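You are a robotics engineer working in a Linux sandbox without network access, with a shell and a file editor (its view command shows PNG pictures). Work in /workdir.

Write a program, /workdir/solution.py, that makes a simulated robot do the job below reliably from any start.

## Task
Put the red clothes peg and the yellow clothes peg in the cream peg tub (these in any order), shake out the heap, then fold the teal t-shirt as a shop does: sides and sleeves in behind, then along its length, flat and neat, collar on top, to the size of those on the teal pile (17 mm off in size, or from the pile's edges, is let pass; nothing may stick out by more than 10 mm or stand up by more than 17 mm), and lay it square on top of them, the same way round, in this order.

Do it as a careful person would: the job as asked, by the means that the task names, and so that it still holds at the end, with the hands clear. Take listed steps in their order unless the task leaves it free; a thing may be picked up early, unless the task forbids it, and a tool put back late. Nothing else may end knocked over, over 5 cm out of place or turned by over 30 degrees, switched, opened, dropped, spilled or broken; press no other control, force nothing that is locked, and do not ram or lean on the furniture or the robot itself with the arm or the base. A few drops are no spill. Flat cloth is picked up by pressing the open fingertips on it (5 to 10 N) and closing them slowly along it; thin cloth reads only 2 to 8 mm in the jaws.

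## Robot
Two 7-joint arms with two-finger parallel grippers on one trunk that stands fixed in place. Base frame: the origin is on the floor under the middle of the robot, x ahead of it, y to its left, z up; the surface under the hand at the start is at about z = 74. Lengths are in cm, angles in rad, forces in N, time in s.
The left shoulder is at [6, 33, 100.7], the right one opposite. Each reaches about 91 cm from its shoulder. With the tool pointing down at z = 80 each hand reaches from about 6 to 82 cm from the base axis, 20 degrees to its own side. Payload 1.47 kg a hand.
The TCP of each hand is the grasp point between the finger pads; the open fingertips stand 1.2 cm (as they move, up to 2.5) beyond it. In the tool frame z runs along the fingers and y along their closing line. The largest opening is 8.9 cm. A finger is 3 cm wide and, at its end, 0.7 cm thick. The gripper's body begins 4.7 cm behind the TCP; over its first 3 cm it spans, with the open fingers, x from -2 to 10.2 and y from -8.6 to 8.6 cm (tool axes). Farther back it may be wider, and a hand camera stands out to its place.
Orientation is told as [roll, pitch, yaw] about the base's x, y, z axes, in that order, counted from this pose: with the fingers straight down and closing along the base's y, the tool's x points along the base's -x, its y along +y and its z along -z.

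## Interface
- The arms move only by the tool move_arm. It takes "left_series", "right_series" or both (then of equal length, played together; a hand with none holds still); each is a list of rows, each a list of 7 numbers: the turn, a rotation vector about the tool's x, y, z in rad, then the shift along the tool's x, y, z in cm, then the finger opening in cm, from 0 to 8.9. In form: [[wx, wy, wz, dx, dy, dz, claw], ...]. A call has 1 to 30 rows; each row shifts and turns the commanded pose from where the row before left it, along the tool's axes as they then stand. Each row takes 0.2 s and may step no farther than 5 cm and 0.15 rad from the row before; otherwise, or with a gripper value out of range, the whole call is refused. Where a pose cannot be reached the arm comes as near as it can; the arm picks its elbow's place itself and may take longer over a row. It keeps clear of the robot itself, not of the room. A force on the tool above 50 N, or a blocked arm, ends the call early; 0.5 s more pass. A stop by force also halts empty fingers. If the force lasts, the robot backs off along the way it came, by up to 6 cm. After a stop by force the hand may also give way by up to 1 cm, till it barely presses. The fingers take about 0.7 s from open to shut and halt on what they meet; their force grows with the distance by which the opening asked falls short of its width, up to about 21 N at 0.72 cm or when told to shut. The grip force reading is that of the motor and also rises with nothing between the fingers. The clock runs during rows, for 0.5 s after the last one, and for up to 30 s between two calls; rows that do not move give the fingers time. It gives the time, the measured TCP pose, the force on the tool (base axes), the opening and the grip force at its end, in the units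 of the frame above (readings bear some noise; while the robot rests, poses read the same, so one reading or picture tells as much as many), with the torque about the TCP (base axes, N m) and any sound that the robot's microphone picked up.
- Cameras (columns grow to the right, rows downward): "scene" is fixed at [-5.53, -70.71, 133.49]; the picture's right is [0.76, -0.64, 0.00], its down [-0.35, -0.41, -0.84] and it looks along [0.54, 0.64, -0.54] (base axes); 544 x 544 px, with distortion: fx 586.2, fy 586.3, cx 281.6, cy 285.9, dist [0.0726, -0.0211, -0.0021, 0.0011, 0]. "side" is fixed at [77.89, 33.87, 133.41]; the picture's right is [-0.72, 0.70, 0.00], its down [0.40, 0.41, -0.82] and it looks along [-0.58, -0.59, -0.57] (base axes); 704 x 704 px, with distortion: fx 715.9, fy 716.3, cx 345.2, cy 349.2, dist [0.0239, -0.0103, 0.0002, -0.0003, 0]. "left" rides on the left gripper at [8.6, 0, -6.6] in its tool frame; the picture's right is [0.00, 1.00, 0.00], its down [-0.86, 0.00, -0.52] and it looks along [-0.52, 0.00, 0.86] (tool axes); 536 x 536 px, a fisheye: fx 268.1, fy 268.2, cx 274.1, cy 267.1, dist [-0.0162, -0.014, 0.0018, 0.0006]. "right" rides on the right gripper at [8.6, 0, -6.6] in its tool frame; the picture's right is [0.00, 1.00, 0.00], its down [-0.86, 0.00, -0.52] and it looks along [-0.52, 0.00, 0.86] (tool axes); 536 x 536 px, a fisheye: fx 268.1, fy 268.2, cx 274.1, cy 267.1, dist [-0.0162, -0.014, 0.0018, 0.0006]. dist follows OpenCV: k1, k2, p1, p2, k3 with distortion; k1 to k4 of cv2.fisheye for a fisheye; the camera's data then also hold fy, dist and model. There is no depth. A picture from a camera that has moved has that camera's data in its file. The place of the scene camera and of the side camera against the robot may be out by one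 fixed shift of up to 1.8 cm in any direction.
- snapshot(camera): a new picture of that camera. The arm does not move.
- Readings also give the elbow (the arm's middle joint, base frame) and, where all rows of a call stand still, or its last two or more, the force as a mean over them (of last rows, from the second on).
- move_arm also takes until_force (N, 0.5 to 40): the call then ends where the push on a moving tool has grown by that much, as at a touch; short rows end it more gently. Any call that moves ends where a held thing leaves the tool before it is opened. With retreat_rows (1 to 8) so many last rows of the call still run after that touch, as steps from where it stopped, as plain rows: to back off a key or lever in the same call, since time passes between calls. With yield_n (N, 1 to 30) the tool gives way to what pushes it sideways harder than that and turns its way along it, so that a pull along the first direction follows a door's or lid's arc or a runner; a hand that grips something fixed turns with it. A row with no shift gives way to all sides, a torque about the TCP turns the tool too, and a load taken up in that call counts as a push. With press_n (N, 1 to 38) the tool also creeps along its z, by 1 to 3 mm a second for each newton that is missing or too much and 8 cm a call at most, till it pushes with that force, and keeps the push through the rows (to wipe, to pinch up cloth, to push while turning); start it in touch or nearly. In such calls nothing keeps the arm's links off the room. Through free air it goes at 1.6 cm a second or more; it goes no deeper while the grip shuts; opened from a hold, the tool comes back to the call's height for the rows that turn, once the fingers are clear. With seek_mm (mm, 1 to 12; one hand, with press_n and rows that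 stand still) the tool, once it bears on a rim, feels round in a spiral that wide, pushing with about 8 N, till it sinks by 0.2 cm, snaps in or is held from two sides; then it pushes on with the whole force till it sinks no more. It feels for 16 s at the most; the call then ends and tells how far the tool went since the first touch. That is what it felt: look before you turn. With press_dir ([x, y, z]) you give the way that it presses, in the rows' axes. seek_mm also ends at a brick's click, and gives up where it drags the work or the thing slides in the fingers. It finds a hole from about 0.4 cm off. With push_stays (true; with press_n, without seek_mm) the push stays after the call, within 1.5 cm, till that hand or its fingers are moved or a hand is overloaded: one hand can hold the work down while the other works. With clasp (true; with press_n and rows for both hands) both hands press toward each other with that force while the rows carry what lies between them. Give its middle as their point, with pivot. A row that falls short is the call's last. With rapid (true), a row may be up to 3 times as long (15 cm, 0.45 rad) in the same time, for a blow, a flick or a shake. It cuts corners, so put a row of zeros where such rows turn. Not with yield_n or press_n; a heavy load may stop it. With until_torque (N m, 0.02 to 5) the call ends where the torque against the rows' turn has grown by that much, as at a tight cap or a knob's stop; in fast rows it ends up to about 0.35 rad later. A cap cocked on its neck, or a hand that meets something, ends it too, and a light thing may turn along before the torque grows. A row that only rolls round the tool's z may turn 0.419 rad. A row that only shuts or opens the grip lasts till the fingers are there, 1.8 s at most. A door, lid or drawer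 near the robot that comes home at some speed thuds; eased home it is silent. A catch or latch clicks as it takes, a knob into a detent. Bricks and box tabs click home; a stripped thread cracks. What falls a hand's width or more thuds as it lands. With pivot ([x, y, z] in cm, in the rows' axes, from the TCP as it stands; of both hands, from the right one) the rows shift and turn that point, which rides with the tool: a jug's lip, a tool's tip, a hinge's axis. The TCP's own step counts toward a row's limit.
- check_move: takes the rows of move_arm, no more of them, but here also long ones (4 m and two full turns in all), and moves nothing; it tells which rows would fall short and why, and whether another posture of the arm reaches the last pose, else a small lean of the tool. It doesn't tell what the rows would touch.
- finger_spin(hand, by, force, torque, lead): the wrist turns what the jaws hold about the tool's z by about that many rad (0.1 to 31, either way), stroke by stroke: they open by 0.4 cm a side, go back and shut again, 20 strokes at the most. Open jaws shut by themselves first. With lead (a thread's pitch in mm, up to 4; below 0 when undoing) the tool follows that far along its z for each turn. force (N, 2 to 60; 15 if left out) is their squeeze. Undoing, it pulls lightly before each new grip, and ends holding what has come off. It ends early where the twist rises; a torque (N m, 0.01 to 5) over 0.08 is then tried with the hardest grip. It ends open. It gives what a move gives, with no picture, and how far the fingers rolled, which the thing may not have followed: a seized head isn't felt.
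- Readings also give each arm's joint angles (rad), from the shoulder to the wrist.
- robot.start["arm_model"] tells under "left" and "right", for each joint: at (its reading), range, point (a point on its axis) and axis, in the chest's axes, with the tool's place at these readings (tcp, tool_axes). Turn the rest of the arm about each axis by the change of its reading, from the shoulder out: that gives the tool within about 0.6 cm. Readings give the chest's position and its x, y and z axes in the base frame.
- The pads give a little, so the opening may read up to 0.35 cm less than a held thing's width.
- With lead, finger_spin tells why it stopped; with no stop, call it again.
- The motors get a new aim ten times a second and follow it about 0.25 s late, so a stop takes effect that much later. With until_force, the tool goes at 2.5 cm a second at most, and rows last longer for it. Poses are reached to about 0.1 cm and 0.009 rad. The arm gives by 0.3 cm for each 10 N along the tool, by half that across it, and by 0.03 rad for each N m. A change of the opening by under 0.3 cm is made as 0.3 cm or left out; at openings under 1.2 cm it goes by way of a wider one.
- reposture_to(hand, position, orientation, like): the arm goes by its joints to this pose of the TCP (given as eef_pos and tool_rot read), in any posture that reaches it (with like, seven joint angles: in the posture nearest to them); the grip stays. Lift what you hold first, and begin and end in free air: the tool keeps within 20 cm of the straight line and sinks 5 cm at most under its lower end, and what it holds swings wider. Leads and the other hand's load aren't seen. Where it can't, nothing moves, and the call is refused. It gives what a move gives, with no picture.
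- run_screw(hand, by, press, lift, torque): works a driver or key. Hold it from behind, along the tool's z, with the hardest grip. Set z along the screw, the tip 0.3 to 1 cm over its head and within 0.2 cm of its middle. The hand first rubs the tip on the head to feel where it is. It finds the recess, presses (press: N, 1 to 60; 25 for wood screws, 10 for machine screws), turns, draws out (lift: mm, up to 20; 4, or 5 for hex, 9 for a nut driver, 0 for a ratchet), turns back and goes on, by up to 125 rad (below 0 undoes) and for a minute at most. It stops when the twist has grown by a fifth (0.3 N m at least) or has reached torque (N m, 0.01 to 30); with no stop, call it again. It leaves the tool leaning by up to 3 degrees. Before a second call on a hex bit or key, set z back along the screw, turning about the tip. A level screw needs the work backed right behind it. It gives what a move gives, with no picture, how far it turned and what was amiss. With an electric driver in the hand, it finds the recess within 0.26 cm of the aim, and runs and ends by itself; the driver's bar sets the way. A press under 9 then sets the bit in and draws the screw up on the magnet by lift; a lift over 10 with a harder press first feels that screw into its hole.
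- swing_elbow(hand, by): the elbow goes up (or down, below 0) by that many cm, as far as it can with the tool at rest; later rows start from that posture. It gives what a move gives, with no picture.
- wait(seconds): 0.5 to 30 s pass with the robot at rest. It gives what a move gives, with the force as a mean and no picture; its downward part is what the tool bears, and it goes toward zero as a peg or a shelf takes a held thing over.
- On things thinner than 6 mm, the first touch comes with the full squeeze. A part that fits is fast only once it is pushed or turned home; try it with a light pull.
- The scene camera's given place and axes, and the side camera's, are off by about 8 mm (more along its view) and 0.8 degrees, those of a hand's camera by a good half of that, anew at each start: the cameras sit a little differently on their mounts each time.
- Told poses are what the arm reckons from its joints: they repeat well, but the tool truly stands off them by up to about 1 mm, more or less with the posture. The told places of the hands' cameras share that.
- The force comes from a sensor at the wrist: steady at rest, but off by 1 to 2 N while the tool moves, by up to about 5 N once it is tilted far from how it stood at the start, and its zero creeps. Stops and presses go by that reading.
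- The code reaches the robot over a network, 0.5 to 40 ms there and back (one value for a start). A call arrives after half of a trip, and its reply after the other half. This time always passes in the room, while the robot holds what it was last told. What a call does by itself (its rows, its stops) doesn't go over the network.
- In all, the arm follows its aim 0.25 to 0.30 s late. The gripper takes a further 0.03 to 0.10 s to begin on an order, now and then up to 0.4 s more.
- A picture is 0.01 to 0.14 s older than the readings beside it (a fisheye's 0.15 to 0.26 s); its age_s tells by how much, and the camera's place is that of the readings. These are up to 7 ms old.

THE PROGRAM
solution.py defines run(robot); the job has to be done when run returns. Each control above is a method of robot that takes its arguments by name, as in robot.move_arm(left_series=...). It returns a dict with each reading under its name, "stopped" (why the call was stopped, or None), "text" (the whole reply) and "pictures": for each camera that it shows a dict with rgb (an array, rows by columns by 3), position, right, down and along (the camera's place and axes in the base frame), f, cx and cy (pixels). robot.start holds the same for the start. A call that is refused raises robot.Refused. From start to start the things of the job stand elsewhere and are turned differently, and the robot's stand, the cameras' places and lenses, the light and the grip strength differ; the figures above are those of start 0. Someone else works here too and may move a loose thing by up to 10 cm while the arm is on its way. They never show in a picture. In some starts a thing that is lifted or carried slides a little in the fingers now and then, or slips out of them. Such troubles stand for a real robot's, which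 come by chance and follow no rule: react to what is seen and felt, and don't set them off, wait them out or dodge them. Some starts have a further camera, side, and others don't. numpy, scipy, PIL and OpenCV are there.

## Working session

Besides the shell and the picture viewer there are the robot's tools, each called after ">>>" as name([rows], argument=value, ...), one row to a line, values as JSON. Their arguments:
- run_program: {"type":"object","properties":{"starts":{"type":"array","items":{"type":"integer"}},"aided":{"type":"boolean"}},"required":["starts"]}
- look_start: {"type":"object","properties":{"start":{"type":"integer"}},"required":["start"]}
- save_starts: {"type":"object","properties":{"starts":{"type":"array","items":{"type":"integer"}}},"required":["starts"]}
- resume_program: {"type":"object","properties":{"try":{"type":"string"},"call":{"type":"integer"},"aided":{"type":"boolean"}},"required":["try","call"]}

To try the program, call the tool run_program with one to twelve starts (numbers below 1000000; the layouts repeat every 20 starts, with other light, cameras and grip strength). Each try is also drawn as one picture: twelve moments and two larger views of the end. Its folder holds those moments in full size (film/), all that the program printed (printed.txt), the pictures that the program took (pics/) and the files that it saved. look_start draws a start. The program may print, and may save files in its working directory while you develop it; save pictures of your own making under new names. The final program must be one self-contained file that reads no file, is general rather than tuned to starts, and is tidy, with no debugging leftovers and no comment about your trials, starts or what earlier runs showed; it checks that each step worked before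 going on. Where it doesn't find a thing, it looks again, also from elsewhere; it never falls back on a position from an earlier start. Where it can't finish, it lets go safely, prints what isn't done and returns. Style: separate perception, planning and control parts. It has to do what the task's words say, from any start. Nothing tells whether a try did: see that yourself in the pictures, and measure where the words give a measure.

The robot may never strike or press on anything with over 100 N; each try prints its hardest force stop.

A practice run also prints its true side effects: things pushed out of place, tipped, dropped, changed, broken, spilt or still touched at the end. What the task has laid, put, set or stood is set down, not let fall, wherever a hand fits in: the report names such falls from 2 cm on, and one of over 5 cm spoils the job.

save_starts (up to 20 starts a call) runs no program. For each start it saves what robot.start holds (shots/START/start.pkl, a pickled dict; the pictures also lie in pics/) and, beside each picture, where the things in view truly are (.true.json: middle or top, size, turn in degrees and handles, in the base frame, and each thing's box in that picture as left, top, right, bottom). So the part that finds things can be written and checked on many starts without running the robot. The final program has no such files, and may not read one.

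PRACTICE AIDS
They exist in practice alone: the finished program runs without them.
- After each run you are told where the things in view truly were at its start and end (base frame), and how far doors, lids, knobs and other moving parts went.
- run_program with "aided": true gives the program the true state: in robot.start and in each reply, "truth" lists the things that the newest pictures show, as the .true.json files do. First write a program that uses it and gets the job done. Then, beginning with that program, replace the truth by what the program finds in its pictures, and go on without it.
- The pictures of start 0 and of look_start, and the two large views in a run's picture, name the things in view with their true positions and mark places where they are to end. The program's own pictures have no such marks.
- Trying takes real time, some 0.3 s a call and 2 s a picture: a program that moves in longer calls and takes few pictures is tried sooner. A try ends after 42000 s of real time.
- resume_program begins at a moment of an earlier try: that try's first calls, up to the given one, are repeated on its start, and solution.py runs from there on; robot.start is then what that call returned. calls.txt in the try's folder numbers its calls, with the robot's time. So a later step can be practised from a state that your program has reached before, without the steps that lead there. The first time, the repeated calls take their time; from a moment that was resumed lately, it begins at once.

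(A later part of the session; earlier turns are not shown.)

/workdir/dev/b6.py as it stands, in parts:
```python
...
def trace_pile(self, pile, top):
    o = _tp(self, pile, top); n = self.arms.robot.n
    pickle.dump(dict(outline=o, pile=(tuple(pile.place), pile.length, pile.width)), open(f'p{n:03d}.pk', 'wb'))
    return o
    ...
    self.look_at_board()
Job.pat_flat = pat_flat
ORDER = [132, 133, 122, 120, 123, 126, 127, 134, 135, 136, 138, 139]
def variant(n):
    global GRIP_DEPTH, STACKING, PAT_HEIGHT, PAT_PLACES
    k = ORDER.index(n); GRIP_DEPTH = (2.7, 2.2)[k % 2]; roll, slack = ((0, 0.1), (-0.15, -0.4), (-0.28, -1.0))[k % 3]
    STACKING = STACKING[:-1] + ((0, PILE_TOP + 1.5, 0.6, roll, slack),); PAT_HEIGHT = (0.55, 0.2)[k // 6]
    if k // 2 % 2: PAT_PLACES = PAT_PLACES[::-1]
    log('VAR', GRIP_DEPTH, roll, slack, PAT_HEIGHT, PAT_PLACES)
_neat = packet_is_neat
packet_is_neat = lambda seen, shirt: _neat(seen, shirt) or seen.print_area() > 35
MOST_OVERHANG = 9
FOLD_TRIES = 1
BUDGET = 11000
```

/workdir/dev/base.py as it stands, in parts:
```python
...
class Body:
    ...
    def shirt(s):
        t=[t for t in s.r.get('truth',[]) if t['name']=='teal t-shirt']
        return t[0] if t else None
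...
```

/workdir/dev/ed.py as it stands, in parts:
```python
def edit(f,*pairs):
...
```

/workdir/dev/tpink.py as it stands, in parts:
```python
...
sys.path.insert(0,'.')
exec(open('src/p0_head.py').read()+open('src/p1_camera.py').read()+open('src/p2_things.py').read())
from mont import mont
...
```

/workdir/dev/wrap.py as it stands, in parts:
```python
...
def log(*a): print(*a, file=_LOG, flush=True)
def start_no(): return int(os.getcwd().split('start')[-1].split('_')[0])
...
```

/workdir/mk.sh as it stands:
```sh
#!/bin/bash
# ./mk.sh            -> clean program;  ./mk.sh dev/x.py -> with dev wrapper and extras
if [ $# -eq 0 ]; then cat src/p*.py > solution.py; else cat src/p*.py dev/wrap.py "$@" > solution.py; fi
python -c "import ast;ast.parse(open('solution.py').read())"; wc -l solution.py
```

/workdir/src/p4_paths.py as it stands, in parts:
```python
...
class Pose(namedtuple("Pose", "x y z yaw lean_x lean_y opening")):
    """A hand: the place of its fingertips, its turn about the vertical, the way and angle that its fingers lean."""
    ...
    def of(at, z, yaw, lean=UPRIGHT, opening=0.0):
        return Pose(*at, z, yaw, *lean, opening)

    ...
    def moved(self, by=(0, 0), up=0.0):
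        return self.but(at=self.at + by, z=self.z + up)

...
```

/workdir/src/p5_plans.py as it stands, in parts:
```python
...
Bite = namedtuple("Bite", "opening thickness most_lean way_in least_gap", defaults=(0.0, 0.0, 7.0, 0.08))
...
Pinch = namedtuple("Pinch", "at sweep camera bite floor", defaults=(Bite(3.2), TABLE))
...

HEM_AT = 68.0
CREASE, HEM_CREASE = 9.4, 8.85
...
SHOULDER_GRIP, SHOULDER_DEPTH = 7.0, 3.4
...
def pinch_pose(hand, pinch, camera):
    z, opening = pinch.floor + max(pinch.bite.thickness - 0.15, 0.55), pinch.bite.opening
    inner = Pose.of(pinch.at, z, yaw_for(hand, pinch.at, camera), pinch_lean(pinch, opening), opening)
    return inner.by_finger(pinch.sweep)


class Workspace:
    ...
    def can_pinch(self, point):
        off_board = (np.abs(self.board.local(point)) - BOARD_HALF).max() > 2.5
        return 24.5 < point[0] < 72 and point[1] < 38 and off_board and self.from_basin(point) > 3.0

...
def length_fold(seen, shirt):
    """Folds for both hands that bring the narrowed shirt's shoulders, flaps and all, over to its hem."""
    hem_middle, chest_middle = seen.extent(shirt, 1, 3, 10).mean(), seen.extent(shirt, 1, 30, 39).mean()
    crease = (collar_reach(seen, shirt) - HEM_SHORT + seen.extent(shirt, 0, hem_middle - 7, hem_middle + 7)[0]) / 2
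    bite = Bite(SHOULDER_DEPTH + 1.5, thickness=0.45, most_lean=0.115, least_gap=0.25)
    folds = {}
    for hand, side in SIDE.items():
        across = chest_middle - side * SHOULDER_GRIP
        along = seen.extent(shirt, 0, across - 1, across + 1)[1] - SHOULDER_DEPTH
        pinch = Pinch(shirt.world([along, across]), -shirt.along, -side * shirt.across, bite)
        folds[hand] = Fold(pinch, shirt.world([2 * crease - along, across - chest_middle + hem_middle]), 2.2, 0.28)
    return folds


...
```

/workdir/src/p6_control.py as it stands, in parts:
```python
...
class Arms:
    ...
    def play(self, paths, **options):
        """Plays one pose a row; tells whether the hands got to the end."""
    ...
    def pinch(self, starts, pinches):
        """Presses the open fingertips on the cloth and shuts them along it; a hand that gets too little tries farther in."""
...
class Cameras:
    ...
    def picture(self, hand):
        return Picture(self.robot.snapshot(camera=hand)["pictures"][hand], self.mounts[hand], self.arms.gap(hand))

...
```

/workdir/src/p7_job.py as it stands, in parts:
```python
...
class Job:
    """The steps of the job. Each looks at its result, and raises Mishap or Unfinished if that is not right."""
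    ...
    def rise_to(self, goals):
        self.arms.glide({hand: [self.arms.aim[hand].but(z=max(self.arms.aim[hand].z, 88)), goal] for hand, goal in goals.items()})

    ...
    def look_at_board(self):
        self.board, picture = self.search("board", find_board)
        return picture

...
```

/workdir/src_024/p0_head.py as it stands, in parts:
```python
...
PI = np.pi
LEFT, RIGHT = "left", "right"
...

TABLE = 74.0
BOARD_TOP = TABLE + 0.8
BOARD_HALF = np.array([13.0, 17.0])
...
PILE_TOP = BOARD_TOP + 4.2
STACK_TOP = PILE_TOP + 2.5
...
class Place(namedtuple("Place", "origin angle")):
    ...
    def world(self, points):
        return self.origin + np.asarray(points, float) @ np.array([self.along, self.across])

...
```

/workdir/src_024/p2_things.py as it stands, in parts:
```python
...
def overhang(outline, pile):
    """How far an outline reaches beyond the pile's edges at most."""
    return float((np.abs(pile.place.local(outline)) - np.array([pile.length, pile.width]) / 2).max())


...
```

>>> run_program(starts=[120,100,80,124,104,84], aided=true)

```text
start 120: the program ran to its end; ended at 191 s after 102 calls; force stops 0; side effects: none; picture: runs/029_start120/film.png
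truly, at the start (base frame, cm): red clothes peg middle [39.1, -31.4, 75.6], turned -86.0 degrees; peg tub top [50.6, -34.5, 75.2], turned -90.0 degrees; yellow clothes peg middle [39.1, -36.9, 75.6], turned -86.0 degrees; teal t-shirt middle [44.9, 0.3, 77.0], its own corners (two of the hem, then the upper outer ends) [[37.8, -0.5, 74.2], [43.3, 0.1, 74.1], [48.5, -9.9, 74.1], [38.9, 7.8, 74.1]], the middle of its top edge [53.5, -2.4, 74.4], 20% lying open; folded teal t-shirt middle [43.1, -52.6, 77.9], turned -89.0 degrees; cream peg tub middle [50.6, -34.5, 76.8], turned -90.0 degrees; plywood shirt board middle [43.6, -45.9, 74.4], turned -90.0 degrees; folded teal t-shirt middle [44.1, -52.2, 75.8], turned -92.0 degrees
truly, at the end (base frame, cm): red clothes peg middle [39.1, -31.4, 75.6], turned -86.0 degrees; peg tub top [50.6, -34.5, 75.2], turned -90.0 degrees; yellow clothes peg middle [39.1, -36.9, 75.6], turned -86.0 degrees; teal t-shirt middle [44.9, 0.3, 77.0], its own corners (two of the hem, then the upper outer ends) [[37.8, -0.5, 74.2], [43.3, 0.1, 74.1], [48.5, -9.9, 74.1], [38.9, 7.8, 74.1]], the middle of its top edge [53.5, -2.4, 74.4], 20% lying open; cream peg tub middle [50.6, -34.5, 76.8], turned -90.0 degrees; plywood shirt board middle [43.6, -45.9, 74.4], turned -90.0 degrees

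start 100: the program ran to its end; ended at 187 s after 103 calls; force stops 0; side effects: none; picture: runs/029_start100/film.png
truly, at the start (base frame, cm): red clothes peg middle [39.1, -31.4, 75.6], turned -86.0 degrees; peg tub top [50.6, -34.5, 75.2], turned -90.0 degrees; yellow clothes peg middle [39.1, -36.9, 75.6], turned -86.0 degrees; teal t-shirt middle [44.9, 0.3, 77.0], its own corners (two of the hem, then the upper outer ends) [[37.8, -0.5, 74.2], [43.3, 0.1, 74.1], [48.5, -9.9, 74.1], [38.9, 7.8, 74.1]], the middle of its top edge [53.5, -2.4, 74.4], 20% lying open; folded teal t-shirt middle [43.0, -52.6, 77.9], turned -89.0 degrees; cream peg tub middle [50.6, -34.5, 76.8], turned -90.0 degrees; plywood shirt board middle [43.6, -45.9, 74.4], turned -90.0 degrees; folded teal t-shirt middle [44.1, -52.2, 75.8], turned -92.0 degrees; pink washing tub middle [70.4, 34.8, 77.5], turned 13.0 degrees
truly, at the end (base frame, cm): red clothes peg middle [39.1, -31.4, 75.6], turned -86.0 degrees; peg tub top [50.6, -34.5, 75.2], turned -90.0 degrees; yellow clothes peg middle [39.1, -36.9, 75.6], turned -86.0 degrees; teal t-shirt middle [44.9, 0.3, 77.0], its own corners (two of the hem, then the upper outer ends) [[37.8, -0.5, 74.2], [43.3, 0.1, 74.1], [48.5, -9.9, 74.1], [38.9, 7.8, 74.1]], the middle of its top edge [53.5, -2.4, 74.4], 20% lying open; cream peg tub middle [50.6, -34.5, 76.8], turned -90.0 degrees; plywood shirt board middle [43.6, -45.9, 74.4], turned -90.0 degrees

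start 80: the program ran to its end; ended at 194 s after 104 calls; force stops 0; side effects: none; picture: runs/029_start80/film.png
truly, at the start (base frame, cm): red clothes peg middle [39.1, -31.4, 75.6], turned -86.0 degrees; peg tub top [50.6, -34.5, 75.2], turned -90.0 degrees; yellow clothes peg middle [39.1, -36.9, 75.6], turned -86.0 degrees; teal t-shirt middle [44.9, 0.3, 77.0], its own corners (two of the hem, then the upper outer ends) [[37.8, -0.5, 74.2], [43.3, 0.1, 74.1], [48.5, -9.9, 74.1], [38.9, 7.8, 74.1]], the middle of its top edge [53.5, -2.4, 74.4], 20% lying open; folded teal t-shirt middle [43.1, -52.6, 77.9], turned -89.0 degrees; folded teal t-shirt middle [44.1, -52.2, 75.8], turned -92.0 degrees; plywood shirt board middle [43.6, -45.9, 74.4], turned -90.0 degrees; cream peg tub middle [50.6, -34.5, 76.8], turned -90.0 degrees; pink washing tub middle [70.4, 34.8, 77.5], turned 13.0 degrees
truly, at the end (base frame, cm): red clothes peg middle [39.1, -31.4, 75.6], turned -86.0 degrees; peg tub top [50.6, -34.5, 75.2], turned -90.0 degrees; yellow clothes peg middle [39.1, -36.9, 75.6], turned -86.0 degrees; teal t-shirt middle [44.9, 0.3, 77.0], its own corners (two of the hem, then the upper outer ends) [[37.8, -0.5, 74.2], [43.3, 0.1, 74.1], [48.5, -9.9, 74.1], [38.9, 7.8, 74.1]], the middle of its top edge [53.5, -2.4, 74.4], 20% lying open; cream peg tub middle [50.6, -34.5, 76.8], turned -90.0 degrees; plywood shirt board middle [43.6, -45.9, 74.4], turned -90.0 degrees

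start 124: the program ran to its end; ended at 198 s after 103 calls; force stops 0; side effects: none; picture: runs/029_start124/film.png
truly, at the start (base frame, cm): red clothes peg middle [38.2, -33.6, 75.6], turned -88.0 degrees; peg tub top [49.6, -37.1, 75.2], turned -92.0 degrees; yellow clothes peg middle [38.0, -39.1, 75.6], turned -88.0 degrees; teal t-shirt middle [44.9, 0.3, 77.0], its own corners (two of the hem, then the upper outer ends) [[37.8, -0.5, 74.2], [43.3, 0.1, 74.1], [48.5, -9.9, 74.1], [38.9, 7.8, 74.1]], the middle of its top edge [53.5, -2.4, 74.4], 20% lying open; folded teal t-shirt middle [41.3, -54.9, 77.9], turned -91.0 degrees; folded teal t-shirt middle [42.3, -54.8, 75.8], turned -94.0 degrees; plywood shirt board middle [42.1, -48.3, 74.4], turned -92.0 degrees; cream peg tub middle [49.6, -37.1, 76.8], turned -92.0 degrees
truly, at the end (base frame, cm): red clothes peg middle [38.2, -33.6, 75.6], turned -88.0 degrees; peg tub top [49.6, -37.1, 75.2], turned -92.0 degrees; yellow clothes peg middle [38.0, -39.1, 75.6], turned -88.0 degrees; teal t-shirt middle [44.9, 0.3, 77.0], its own corners (two of the hem, then the upper outer ends) [[37.8, -0.5, 74.2], [43.3, 0.1, 74.1], [48.5, -9.9, 74.1], [38.9, 7.8, 74.1]], the middle of its top edge [53.5, -2.4, 74.4], 20% lying open; cream peg tub middle [49.6, -37.1, 76.8], turned -92.0 degrees; plywood shirt board middle [42.1, -48.3, 74.4], turned -92.0 degrees

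start 104: the program ran to its end; ended at 192 s after 102 calls; force stops 0; side effects: none; picture: runs/029_start104/film.png
truly, at the start (base frame, cm): red clothes peg middle [38.2, -33.7, 75.6], turned -88.0 degrees; peg tub top [49.6, -37.1, 75.2], turned -92.0 degrees; yellow clothes peg middle [38.0, -39.1, 75.6], turned -88.0 degrees; teal t-shirt middle [44.9, 0.3, 77.0], its own corners (two of the hem, then the upper outer ends) [[37.8, -0.5, 74.2], [43.3, 0.1, 74.1], [48.5, -9.9, 74.1], [38.9, 7.8, 74.1]], the middle of its top edge [53.5, -2.4, 74.4], 20% lying open; folded teal t-shirt middle [41.3, -55.0, 77.9], turned -91.0 degrees; folded teal t-shirt middle [42.3, -54.8, 75.8], turned -94.0 degrees; plywood shirt board middle [42.1, -48.3, 74.4], turned -92.0 degrees; cream peg tub middle [49.6, -37.1, 76.8], turned -92.0 degrees
truly, at the end (base frame, cm): red clothes peg middle [38.2, -33.7, 75.6], turned -88.0 degrees; peg tub top [49.6, -37.1, 75.2], turned -92.0 degrees; yellow clothes peg middle [38.0, -39.1, 75.6], turned -88.0 degrees; teal t-shirt middle [44.9, 0.3, 77.0], its own corners (two of the hem, then the upper outer ends) [[37.8, -0.5, 74.2], [43.3, 0.1, 74.1], [48.5, -9.9, 74.1], [38.9, 7.8, 74.1]], the middle of its top edge [53.5, -2.4, 74.4], 20% lying open; cream peg tub middle [49.6, -37.1, 76.8], turned -92.0 degrees; plywood shirt board middle [42.1, -48.3, 74.4], turned -92.0 degrees

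start 84: the program ran to its end; ended at 202 s after 103 calls; force stops 0; side effects: none; picture: runs/029_start84/film.png
truly, at the start (base frame, cm): red clothes peg middle [38.2, -33.6, 75.6], turned -88.0 degrees; peg tub top [49.6, -37.1, 75.2], turned -92.0 degrees; yellow clothes peg middle [38.0, -39.1, 75.6], turned -88.0 degrees; teal t-shirt middle [44.9, 0.3, 77.0], its own corners (two of the hem, then the upper outer ends) [[37.8, -0.5, 74.2], [43.3, 0.1, 74.1], [48.5, -9.9, 74.1], [38.9, 7.8, 74.1]], the middle of its top edge [53.5, -2.4, 74.4], 20% lying open; folded teal t-shirt middle [41.3, -54.9, 77.9], turned -91.0 degrees; folded teal t-shirt middle [42.3, -54.8, 75.8], turned -94.0 degrees; plywood shirt board middle [42.1, -48.3, 74.4], turned -92.0 degrees; cream peg tub middle [49.6, -37.1, 76.8], turned -92.0 degrees
truly, at the end (base frame, cm): red clothes peg middle [38.2, -33.6, 75.6], turned -88.0 degrees; peg tub top [49.6, -37.1, 75.2], turned -92.0 degrees; yellow clothes peg middle [38.0, -39.1, 75.6], turned -88.0 degrees; teal t-shirt middle [44.9, 0.3, 77.0], its own corners (two of the hem, then the upper outer ends) [[37.8, -0.5, 74.2], [43.3, 0.1, 74.1], [48.5, -9.9, 74.1], [38.9, 7.8, 74.1]], the middle of its top edge [53.5, -2.4, 74.4], 20% lying open; cream peg tub middle [49.6, -37.1, 76.8], turned -92.0 degrees; plywood shirt board middle [42.1, -48.3, 74.4], turned -92.0 degrees
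```

```bash
cd /workdir; grep -h "^RES\|Error\|END\|REFUSED" runs/029_*/log.txt | sed 's/np.float64//g; s/[()]//g; s/the force on the tool//; s/changed by as much as was asked; the c*//' | sort | cut -c1-130
```

```text
END 428
END 431
END 434
END 444
END 446
END 463
RES pk 30 ok [76.62, -0.2, 0.0, 76.83, 0.2, 0.0] 
RES pk 30 ok [76.65, 0.2, 0.0, 76.56, -0.1, 0.0] 
RES pk 30 ok [76.68, 0.0, 0.0, 76.68, 0.2, 0.0] 
RES pk 30 ok [76.7, 0.1, 0.0, 76.69, 0.1, 0.0] 
RES pk 30 ok [76.71, 0.1, 0.0, 76.81, 0.2, 0.0] 
RES pk 30 ok [76.72, 0.4, 0.0, 76.63, 0.1, 0.0] 
RES pk 30 ok [76.74, 0.2, 0.0, 76.8, -0.1, 0.0] 
RES pk 30 ok [76.75, 0.2, 0.0, 76.65, -0.1, 0.0] 
RES pk 40 ok [76.57, 0.2, 0.0, 76.6, -0.1, 0.0] 
RES pk 40 ok [76.58, -0.4, 0.0, 76.67, -0.8, 0.0] 
RES pk 40 ok [76.59, 0.0, 0.0, 76.58, -0.8, 0.0] 
RES pk 40 ok [76.6, -0.3, 0.0, 76.65, -0.9, 0.0] 
RES pk 40 ok [76.65, 0.1, 0.0, 76.6, -0.3, 0.0] 
RES pk 40 ok [76.65, 0.2, 0.0, 76.64, -0.5, 0.0] 
RES pk 40 ok [76.66, -0.2, 0.0, 76.64, -1.0, 0.0] 
RES pk 40 ok [76.77, 0.1, 0.0, 76.64, -0.1, 0.0] 
RES pk None ok [76.53, -0.3, 0.0, 76.67, 0.2, 0.0] 
RES pk None ok [76.56, -0.6, 0.0, 76.56, -0.3, 0.0] 
RES pk None ok [76.57, 0.0, 0.0, 76.63, -0.1, 0.0] 
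RES pk None ok [76.59, 0.2, 0.0, 76.61, 0.0, 0.0] 
RES pk None ok [76.63, 0.6, 0.0, 76.69, 0.3, 0.0] 
RES pk None ok [76.69, 0.3, 0.0, 76.67, 0.4, 0.0] 
RES pk None ok [76.69, 0.4, 0.0, 76.62, 0.2, 0.0] 
RES pk None ok [76.8, 0.4, 0.0, 76.7, 0.3, 0.0] 
RES pk+.3 30 ok [76.55, 0.5, 0.0, 76.73, 0.2, 0.0] 
RES pk+.3 30 ok [76.62, -0.2, 0.0, 76.76, 0.3, 0.0] 
RES pk+.3 30 ok [76.64, -0.2, 0.0, 76.58, 0.0, 0.0] 
RES pk+.3 30 ok [76.69, 0.3, 0.0, 76.7, 0.3, 0.0] 
RES pk+.3 30 ok [76.7, 0.1, 0.0, 76.65, -0.1, 0.0] 
RES pk+.3 30 ok [76.75, 0.3, 0.0, 76.66, 0.1, 0.0] 
RES pk+.3 30 ok [76.8, 0.2, 0.0, 76.7, -0.1, 0.0] 
RES pk+.3 30 ok [76.8, 0.4, 0.0, 76.71, -0.1, 0.0] 
RES pk+.3 40 ok [76.51, 0.0, 0.0, 76.61, -0.7, 0.0] 
RES pk+.3 40 ok [76.52, -0.1, 0.0, 76.56, -1.0, 0.0] 
RES pk+.3 40 ok [76.56, -0.3, 0.0, 76.59, -0.7, 0.0] 
RES pk+.3 40 ok [76.59, -0.3, 0.0, 76.65, -0.6, 0.0] 
RES pk+.3 40 ok [76.61, -0.1, 0.0, 76.62, 0.1, 0.0] 
RES pk+.3 40 ok [76.68, -0.1, 0.0, 76.59, -0.4, 0.0] 
RES pk+.3 40 ok [76.75, -0.2, 0.0, 76.67, 0.0, 0.0] 
RES pk+.3 40 ok [76.91, 0.1, 0.0, 76.71, -0.2, 0.0] 
RES pk+.3 None ok [76.54, 0.2, 0.0, 76.59, -0.1, 0.0] 
RES pk+.3 None ok [76.64, -0.1, 0.0, 76.64, -0.2, 0.0] 
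RES pk+.3 None ok [76.64, -0.2, 0.0, 76.6, 0.2, 0.0] 
RES pk+.3 None ok [76.64, 0.4, 0.0, 76.65, 0.2, 0.0] 
RES pk+.3 None ok [76.65, 0.6, 0.0, 76.59, 0.3, 0.0] 
RES pk+.3 None ok [76.67, -0.4, 0.0, 76.77, 0.3, 0.0] 
RES pk+.3 None ok [76.68, 0.4, 0.0, 76.61, 0.2, 0.0] 
RES pk+.3 None ok [76.72, 0.4, 0.0, 76.72, 0.2, 0.0] 
RES pk+.6 30 ok [76.58, 0.3, 0.0, 76.62, 0.1, 0.0] 
RES pk+.6 30 ok [76.64, 0.3, 0.0, 76.79, 0.3, 0.0] 
RES pk+.6 30 ok [76.68, -0.4, 0.0, 76.78, 0.1, 0.0] 
RES pk+.6 30 ok [76.81, 0.5, 0.0, 76.68, -0.1, 0.0] 
RES pk+.6 30 ok [76.82, 0.1, 0.0, 76.84, 0.0, 0.0] 
RES pk+.6 30 ok [76.88, 0.4, 0.0, 76.66, -0.1, 0.0] 
RES pk+.6 30 ok [76.91, 0.4, 0.0, 76.86, -0.1, 0.0] 
RES pk+.6 30 ok [76.97, 0.2, 0.0, 76.93, -0.2, 0.0] 
RES pk+.6 40 ok [76.54, -0.6, 0.0, 76.47, -0.7, 0.0] 
RES pk+.6 40 ok [76.6, 0.0, 0.0, 76.83, -0.8, 0.0] 
RES pk+.6 40 ok [76.62, 0.1, 0.0, 76.85, -0.1, 0.0] 
RES pk+.6 40 ok [76.63, 0.2, 0.0, 76.62, 0.1, 0.0] 
RES pk+.6 40 ok [76.74, 0.0, 0.0, 76.69, 0.2, 0.0] 
RES pk+.6 40 ok [76.76, 0.2, 0.0, 76.74, 0.1, 0.0] 
RES pk+.6 40 ok [76.91, -0.1, 0.0, 76.9, -0.8, 0.0] 
RES pk+.6 40 ok [76.94, -0.4, 0.0, 76.83, -0.9, 0.0] 
RES pk+.6 None ok [76.61, -0.1, 0.0, 76.6, -0.2, 0.0] 
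RES pk+.6 None ok [76.69, 0.6, 0.0, 76.66, 0.3, 0.0] 
RES pk+.6 None ok [76.71, 0.0, 0.0, 76.78, -0.1, 0.0] 
RES pk+.6 None ok [76.72, -0.4, 0.0, 76.56, -0.1, 0.0] 
RES pk+.6 None ok [76.73, 0.6, 0.0, 76.48, 0.1, 0.0] 
RES pk+.6 None ok [76.85, -0.1, 0.0, 76.95, 0.2, 0.0] 
RES pk+.6 None ok [76.98, 0.5, 0.0, 76.86, 0.3, 0.0] 
RES pk+.6 None ok [77.12, 0.6, 0.0, 76.91, 0.1, 0.0] 
RES sh+.25 30 ok [76.53, 0.5, 0.0, 76.66, 0.0, 0.0] 
RES sh+.25 30 ok [76.57, 0.2, 0.0, 76.93, 0.0, 0.0] 
RES sh+.25 30 ok [76.57, 0.4, 0.0, 76.63, 0.2, 0.0] 
RES sh+.25 30 ok [76.58, 0.1, 0.0, 76.58, 0.0, 0.0] 
RES sh+.25 30 ok [76.59, 0.2, 0.0, 76.84, 0.1, 0.0] 
RES sh+.25 30 ok [76.6, 0.0, 0.0, 76.63, 0.2, 0.0] 
RES sh+.25 30 ok [76.66, 0.5, 0.0, 76.67, 0.4, 0.0] 
RES sh+.25 30 ok [76.69, 0.1, 0.0, 76.68, 0.1, 0.0] 
RES sh+.25 40 ok [76.49, 0.1, 0.0, 76.56, -0.1, 0.0] 
RES sh+.25 40 ok [76.49, 0.3, 0.0, 76.5, 0.1, 0.0] 
RES sh+.25 40 ok [76.53, -0.1, 0.0, 76.56, -0.3, 0.0] 
RES sh+.25 40 ok [76.57, 0.0, 0.0, 76.65, 0.0, 0.0] 
RES sh+.25 40 ok [76.59, 0.2, 0.0, 77.01, -0.5, 0.0] 
RES sh+.25 40 ok [76.78, 0.2, 0.0, 76.56, -0.4, 0.0] 
RES sh+.25 40 ok [76.92, -0.2, 0.0, 76.64, 0.0, 0.0] 
RES sh+.25 40 ok [77.02, 0.1, 0.0, 76.98, 0.1, 0.0] 
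RES sh+.25 None ok [76.5, 0.1, 0.0, 76.49, -0.4, 0.0] 
RES sh+.25 None ok [76.53, 0.0, 0.0, 76.85, -0.5, 0.0] 
RES sh+.25 None ok [76.54, -0.1, 0.0, 76.65, 0.1, 0.0] 
RES sh+.25 None ok [76.56, -0.1, 0.0, 76.53, -0.1, 0.0] 
RES sh+.25 None ok [76.65, 0.2, 0.0, 76.64, 0.0, 0.0] 
RES sh+.25 None ok [76.66, -0.1, 0.0, 76.71, 0.3, 0.0] 
RES sh+.25 None ok [76.7, -0.2, 0.0, 76.62, -1.0, 0.0] 
RES sh+.25 None ok [76.97, 0.1, 0.0, 77.01, 0.0, 0.0] 
RES sh+.45 30 ok [76.7, 0.3, 0.0, 76.91, 0.1, 0.0] 
RES sh+.45 30 ok [76.72, -0.2, 0.0, 76.91, 0.0, 0.0] 
RES sh+.45 30 ok [76.74, 0.3, 0.0, 76.86, 0.1, 0.0] 
RES sh+.45 30 ok [76.75, 0.2, 0.0, 76.76, 0.1, 0.0] 
RES sh+.45 30 ok [76.78, 0.1, 0.0, 76.86, 0.1, 0.0] 
RES sh+.45 30 ok [76.8, 0.4, 0.0, 76.92, 0.3, 0.0] 
RES sh+.45 30 ok [76.86, 0.0, 0.0, 76.82, 0.2, 0.0] 
RES sh+.45 30 ok [76.87, -0.1, 0.0, 76.79, 0.1, 0.0] 
RES sh+.45 40 ok [76.7, 0.2, 0.0, 76.87, 0.5, 0.0] 
RES sh+.45 40 ok [76.71, -0.3, 0.0, 76.68, -0.6, 0.0] 
RES sh+.45 40 ok [76.75, -0.1, 0.0, 76.8, 0.1, 0.0] 
RES sh+.45 40 ok [76.76, 0.0, 0.0, 76.86, -0.3, 0.0] 
RES sh+.45 40 ok [76.78, -0.2, 0.0, 76.89, -0.2, 0.0] 
RES sh+.45 40 ok [76.8, -0.1, 0.0, 76.88, -0.3, 0.0] 
RES sh+.45 40 ok [76.81, 0.1, 0.0, 76.75, -0.2, 0.0] 
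RES sh+.45 40 ok [76.84, -0.1, 0.0, 76.79, 0.2, 0.0] 
RES sh+.45 None ok [76.62, 0.1, 0.0, 76.74, 0.1, 0.0] 
RES sh+.45 None ok [76.67, 0.4, 0.0, 76.79, 0.1, 0.0] 
RES sh+.45 None ok [76.76, 0.0, 0.0, 76.77, 0.0, 0.0] 
RES sh+.45 None ok [76.77, 0.1, 0.0, 76.85, 0.1, 0.0] 
RES sh+.45 None ok [76.79, -0.3, 0.0, 76.86, 0.1, 0.0] 
RES sh+.45 None ok [76.85, 0.1, 0.0, 76.9, 0.3, 0.0] 
RES sh+.45 None ok [76.89, 0.3, 0.0, 76.83, 0.0, 0.0] 
RES sh+.45 None ok [76.92, 0.1, 0.0, 76.82, 0.1, 0.0] 
```

```bash
cd /workdir; cat > /tmp/e.py <<'EOF'
exec(open('dev/ed.py').read())
edit('src/p0_head.py', ("TABLE = 74.0\n", "TABLE, TABLE_EDGE = 74.0, 24.5\n"))
edit('src/p5_plans.py',
 ("HEM_AT = 68.0", "HEM_AT = 68.5"),
 ("pinch.floor + max(pinch.bite.thickness - 0.15, 0.55)", "pinch.floor + 0.55 + 0.38 * pinch.bite.thickness"),
 ("return 24.5 < point[0] < 72", "return TABLE_EDGE < point[0] < 72"),
 ("    bite = Bite(SHOULDER_DEPTH + 1.5, thickness=0.45, most_lean=0.115, least_gap=0.25)\n", ""),
 ("        pinch = Pinch(shirt.world([along, across]), -shirt.along, -side * shirt.across, bite)\n",
  "        at = shirt.world([along, across])\n"
  "        bite = Bite(np.clip(at[0] - TABLE_EDGE, 3.0, SHOULDER_DEPTH + 1.2), thickness=0.3, most_lean=0.06, least_gap=0.25)\n"
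  "        pinch = Pinch(at, -shirt.along, -side * shirt.across, bite)\n"))
EOF
python /tmp/e.py; grep -n "TABLE_EDGE\|0.38" src/*.py
python - <<'EOF'
s=open('/workdir/dev/b6.py').read()
s=s.replace("""Job.pat_flat = pat_flat
""","""Job.pat_flat = pat_flat
_stack = Job.stack
def stack(self, *a):
    ok = _stack(self, *a); pile = PILE.place; k = ORDER.index(start_no()); log('MAIN DONE', ok)
    if k // 3 % 2 == 0:
        log('EXTRA hard presses')
        for along in (-9.8, -7):
            spots = [Pose.of(pile.world([along, across]), PILE_TOP, pile.angle + PI, opening=2.4) for across in (6.2, 0, -6.2)]
            self.rise_to({RIGHT: spots[0].moved(up=6)})
            self.arms.play({RIGHT: [s.moved(up=up) for s in spots for up in (5.5, 2.4, 0.8, 0.2, -0.25, -0.25, -0.25, 2.4, 5.5)]}); self.cameras.picture(RIGHT)
    else:
        log('EXTRA strokes')
        for across in (6.3, -6.3, 0):
            def at(along, up): return Pose.of(pile.world([along, across]), PILE_TOP + up, pile.angle + PI / 2, opening=2.4)
            self.rise_to({RIGHT: at(-9.5, 6)})
            self.arms.play({RIGHT: [at(*q) for q in ((-9.5, 3), (-9.3, 1.5), (-8, 1.3), (-6, 1.3), (-4, 1.3), (-2, 1.3), (0, 1.3), (2, 1.3), (4, 1.4), (5, 3), (5, 6))]}); self.cameras.picture(RIGHT)
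    self.look_at_board(); log('AFTER EXTRA', overhang(self.trace_pile(PILE, STACK_TOP), PILE))
    return ok
Job.stack = stack
""").replace("BUDGET = 11000","BUDGET = 11500")
open('/workdir/dev/b6.py','w').write(s)
EOF
./mk.sh dev/b6.py dev/dry4.py; python dev/mock.py 132 | tail -3; grep -n "Traceback\|Error\|EXTRA\|END\|MAIN" /tmp/mock_start132/log.txt;  python dev/mock.py 120 | tail -3; grep -n "Traceback\|Error\|EXTRA\|END\|MAIN" /tmp/mock_start120/log.txt; sed -n 1,60p dev/fin.py
```

```text
src/p0_head.py:22:TABLE, TABLE_EDGE = 74.0, 24.5
src/p5_plans.py:25:    z, opening = pinch.floor + 0.55 + 0.38 * pinch.bite.thickness, pinch.bite.opening
src/p5_plans.py:48:        return TABLE_EDGE < point[0] < 72 and point[1] < 38 and off_board and self.from_basin(point) > 3.0
src/p5_plans.py:174:        bite = Bite(np.clip(at[0] - TABLE_EDGE, 3.0, SHOULDER_DEPTH + 1.2), thickness=0.3, most_lean=0.06, least_gap=0.25)
1557 solution.py
72:MAIN DONE True
73:EXTRA hard presses
88:AFTER EXTRA -0.000561710157557016
101:END 3
72:MAIN DONE True
73:EXTRA strokes
91:AFTER EXTRA -0.000561710157557016
104:END 3
"""fin.py run tag starts... : stack in the pile frame; tag = name in 'where' of the picture (last one is used)"""
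exec(open('/workdir/dev/tvs.py').read().split("if __name__")[0])
run,tag=sys.argv[1:3]; ims=[]
for s in sys.argv[3:]:
    d=f'runs/{run}_start{s}'
    fs=[f for f in sorted(glob.glob(d+'/v*_right.pkl')) if tag in pk(f)['where']]
    if not fs: continue
    P,p=pic(fs[-1]); T=p.get('truth') or []
    pile=[t for t in T if 'folded' in t['name'] and t['centre'][2]>77.3]
    if pile: c=np.array(pile[0]['centre'][:2]); a=np.radians(pile[0]['yaw']+90)
    else: c,a=pk(sorted(glob.glob(d+'/p*.pk'))[-1])['pile'][0]
    fr=Place(c,a); res=.06
    u,v=np.meshgrid(np.arange(15,-15,-res),np.arange(15,-15,-res),indexing='ij'); w=fr.world(np.stack([u,v],-1))
    im=cv2.remap(P.rgb,P.pixels(np.dstack([w,np.full_like(u,80.3)])).astype(np.float32),None,cv2.INTER_CUBIC)[...,::-1].copy()
    im=enh(im,130/np.median(P.rgb[P.usable()>0].max(-1)))
    q=lambda x,y:(int((15-y)/res),int((15-x)/res))
    cv2.rectangle(im,q(11.45,9.45),q(-11.45,-9.45),(0,0,255),1)
    cv2.putText(im,f'{run}_{s}',(3,22),0,.8,(0,0,0),2); ims.append(im)
    for t in T:
        if t['name']=='teal t-shirt': print(s,'corners',fr.local(np.array(t['corners'])[:,:2]).round(1).tolist(),'top',t['top_z'],'neck',fr.local(t['neck'][:2]).round(1),'hem',fr.local(np.array(t['own_corners'])[:2,:2]).round(1).tolist())
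mont(ims,size=400,cols=4 if len(ims)>6 else 3)
```

```bash
cd /workdir; ./mk.sh dev/b6.py; cp -r src src_030; python dev/steps.py 024 113 109 117 104 110; python -c "
import cv2; print(cv2.imread('pics/t.png').shape)"
```

```text
1524 solution.py
(1500, 955, 3)
```

View /workdir/pics/t.png

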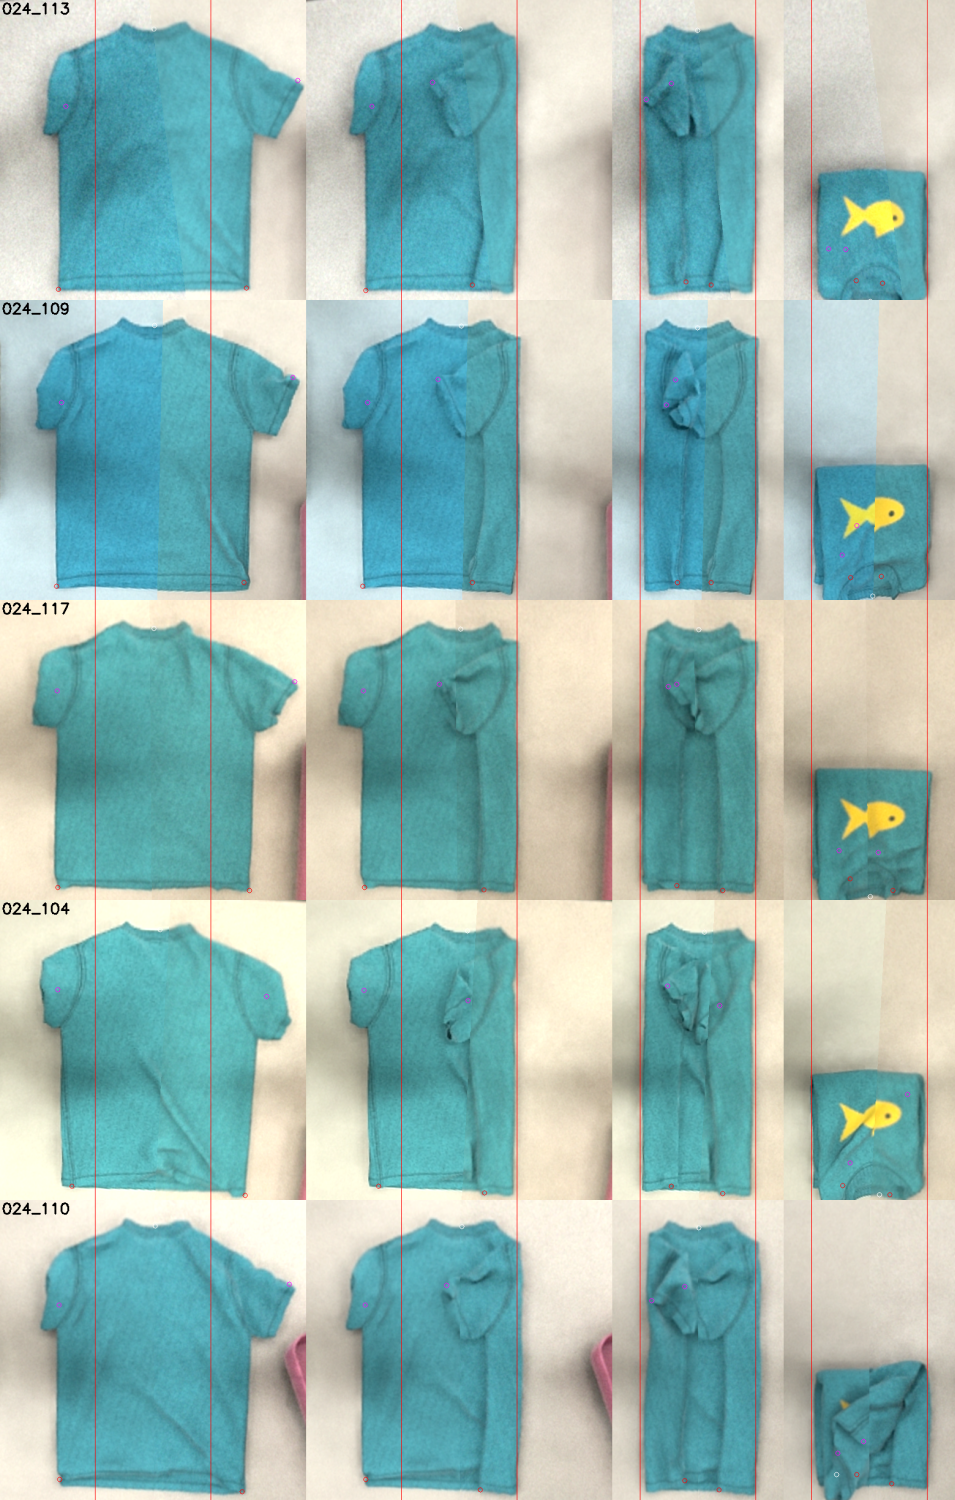

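```bash
cd /workdir; grep -c "EXTRA" solution.py; grep -c "def fake" solution.py
```

```text
3
0
```

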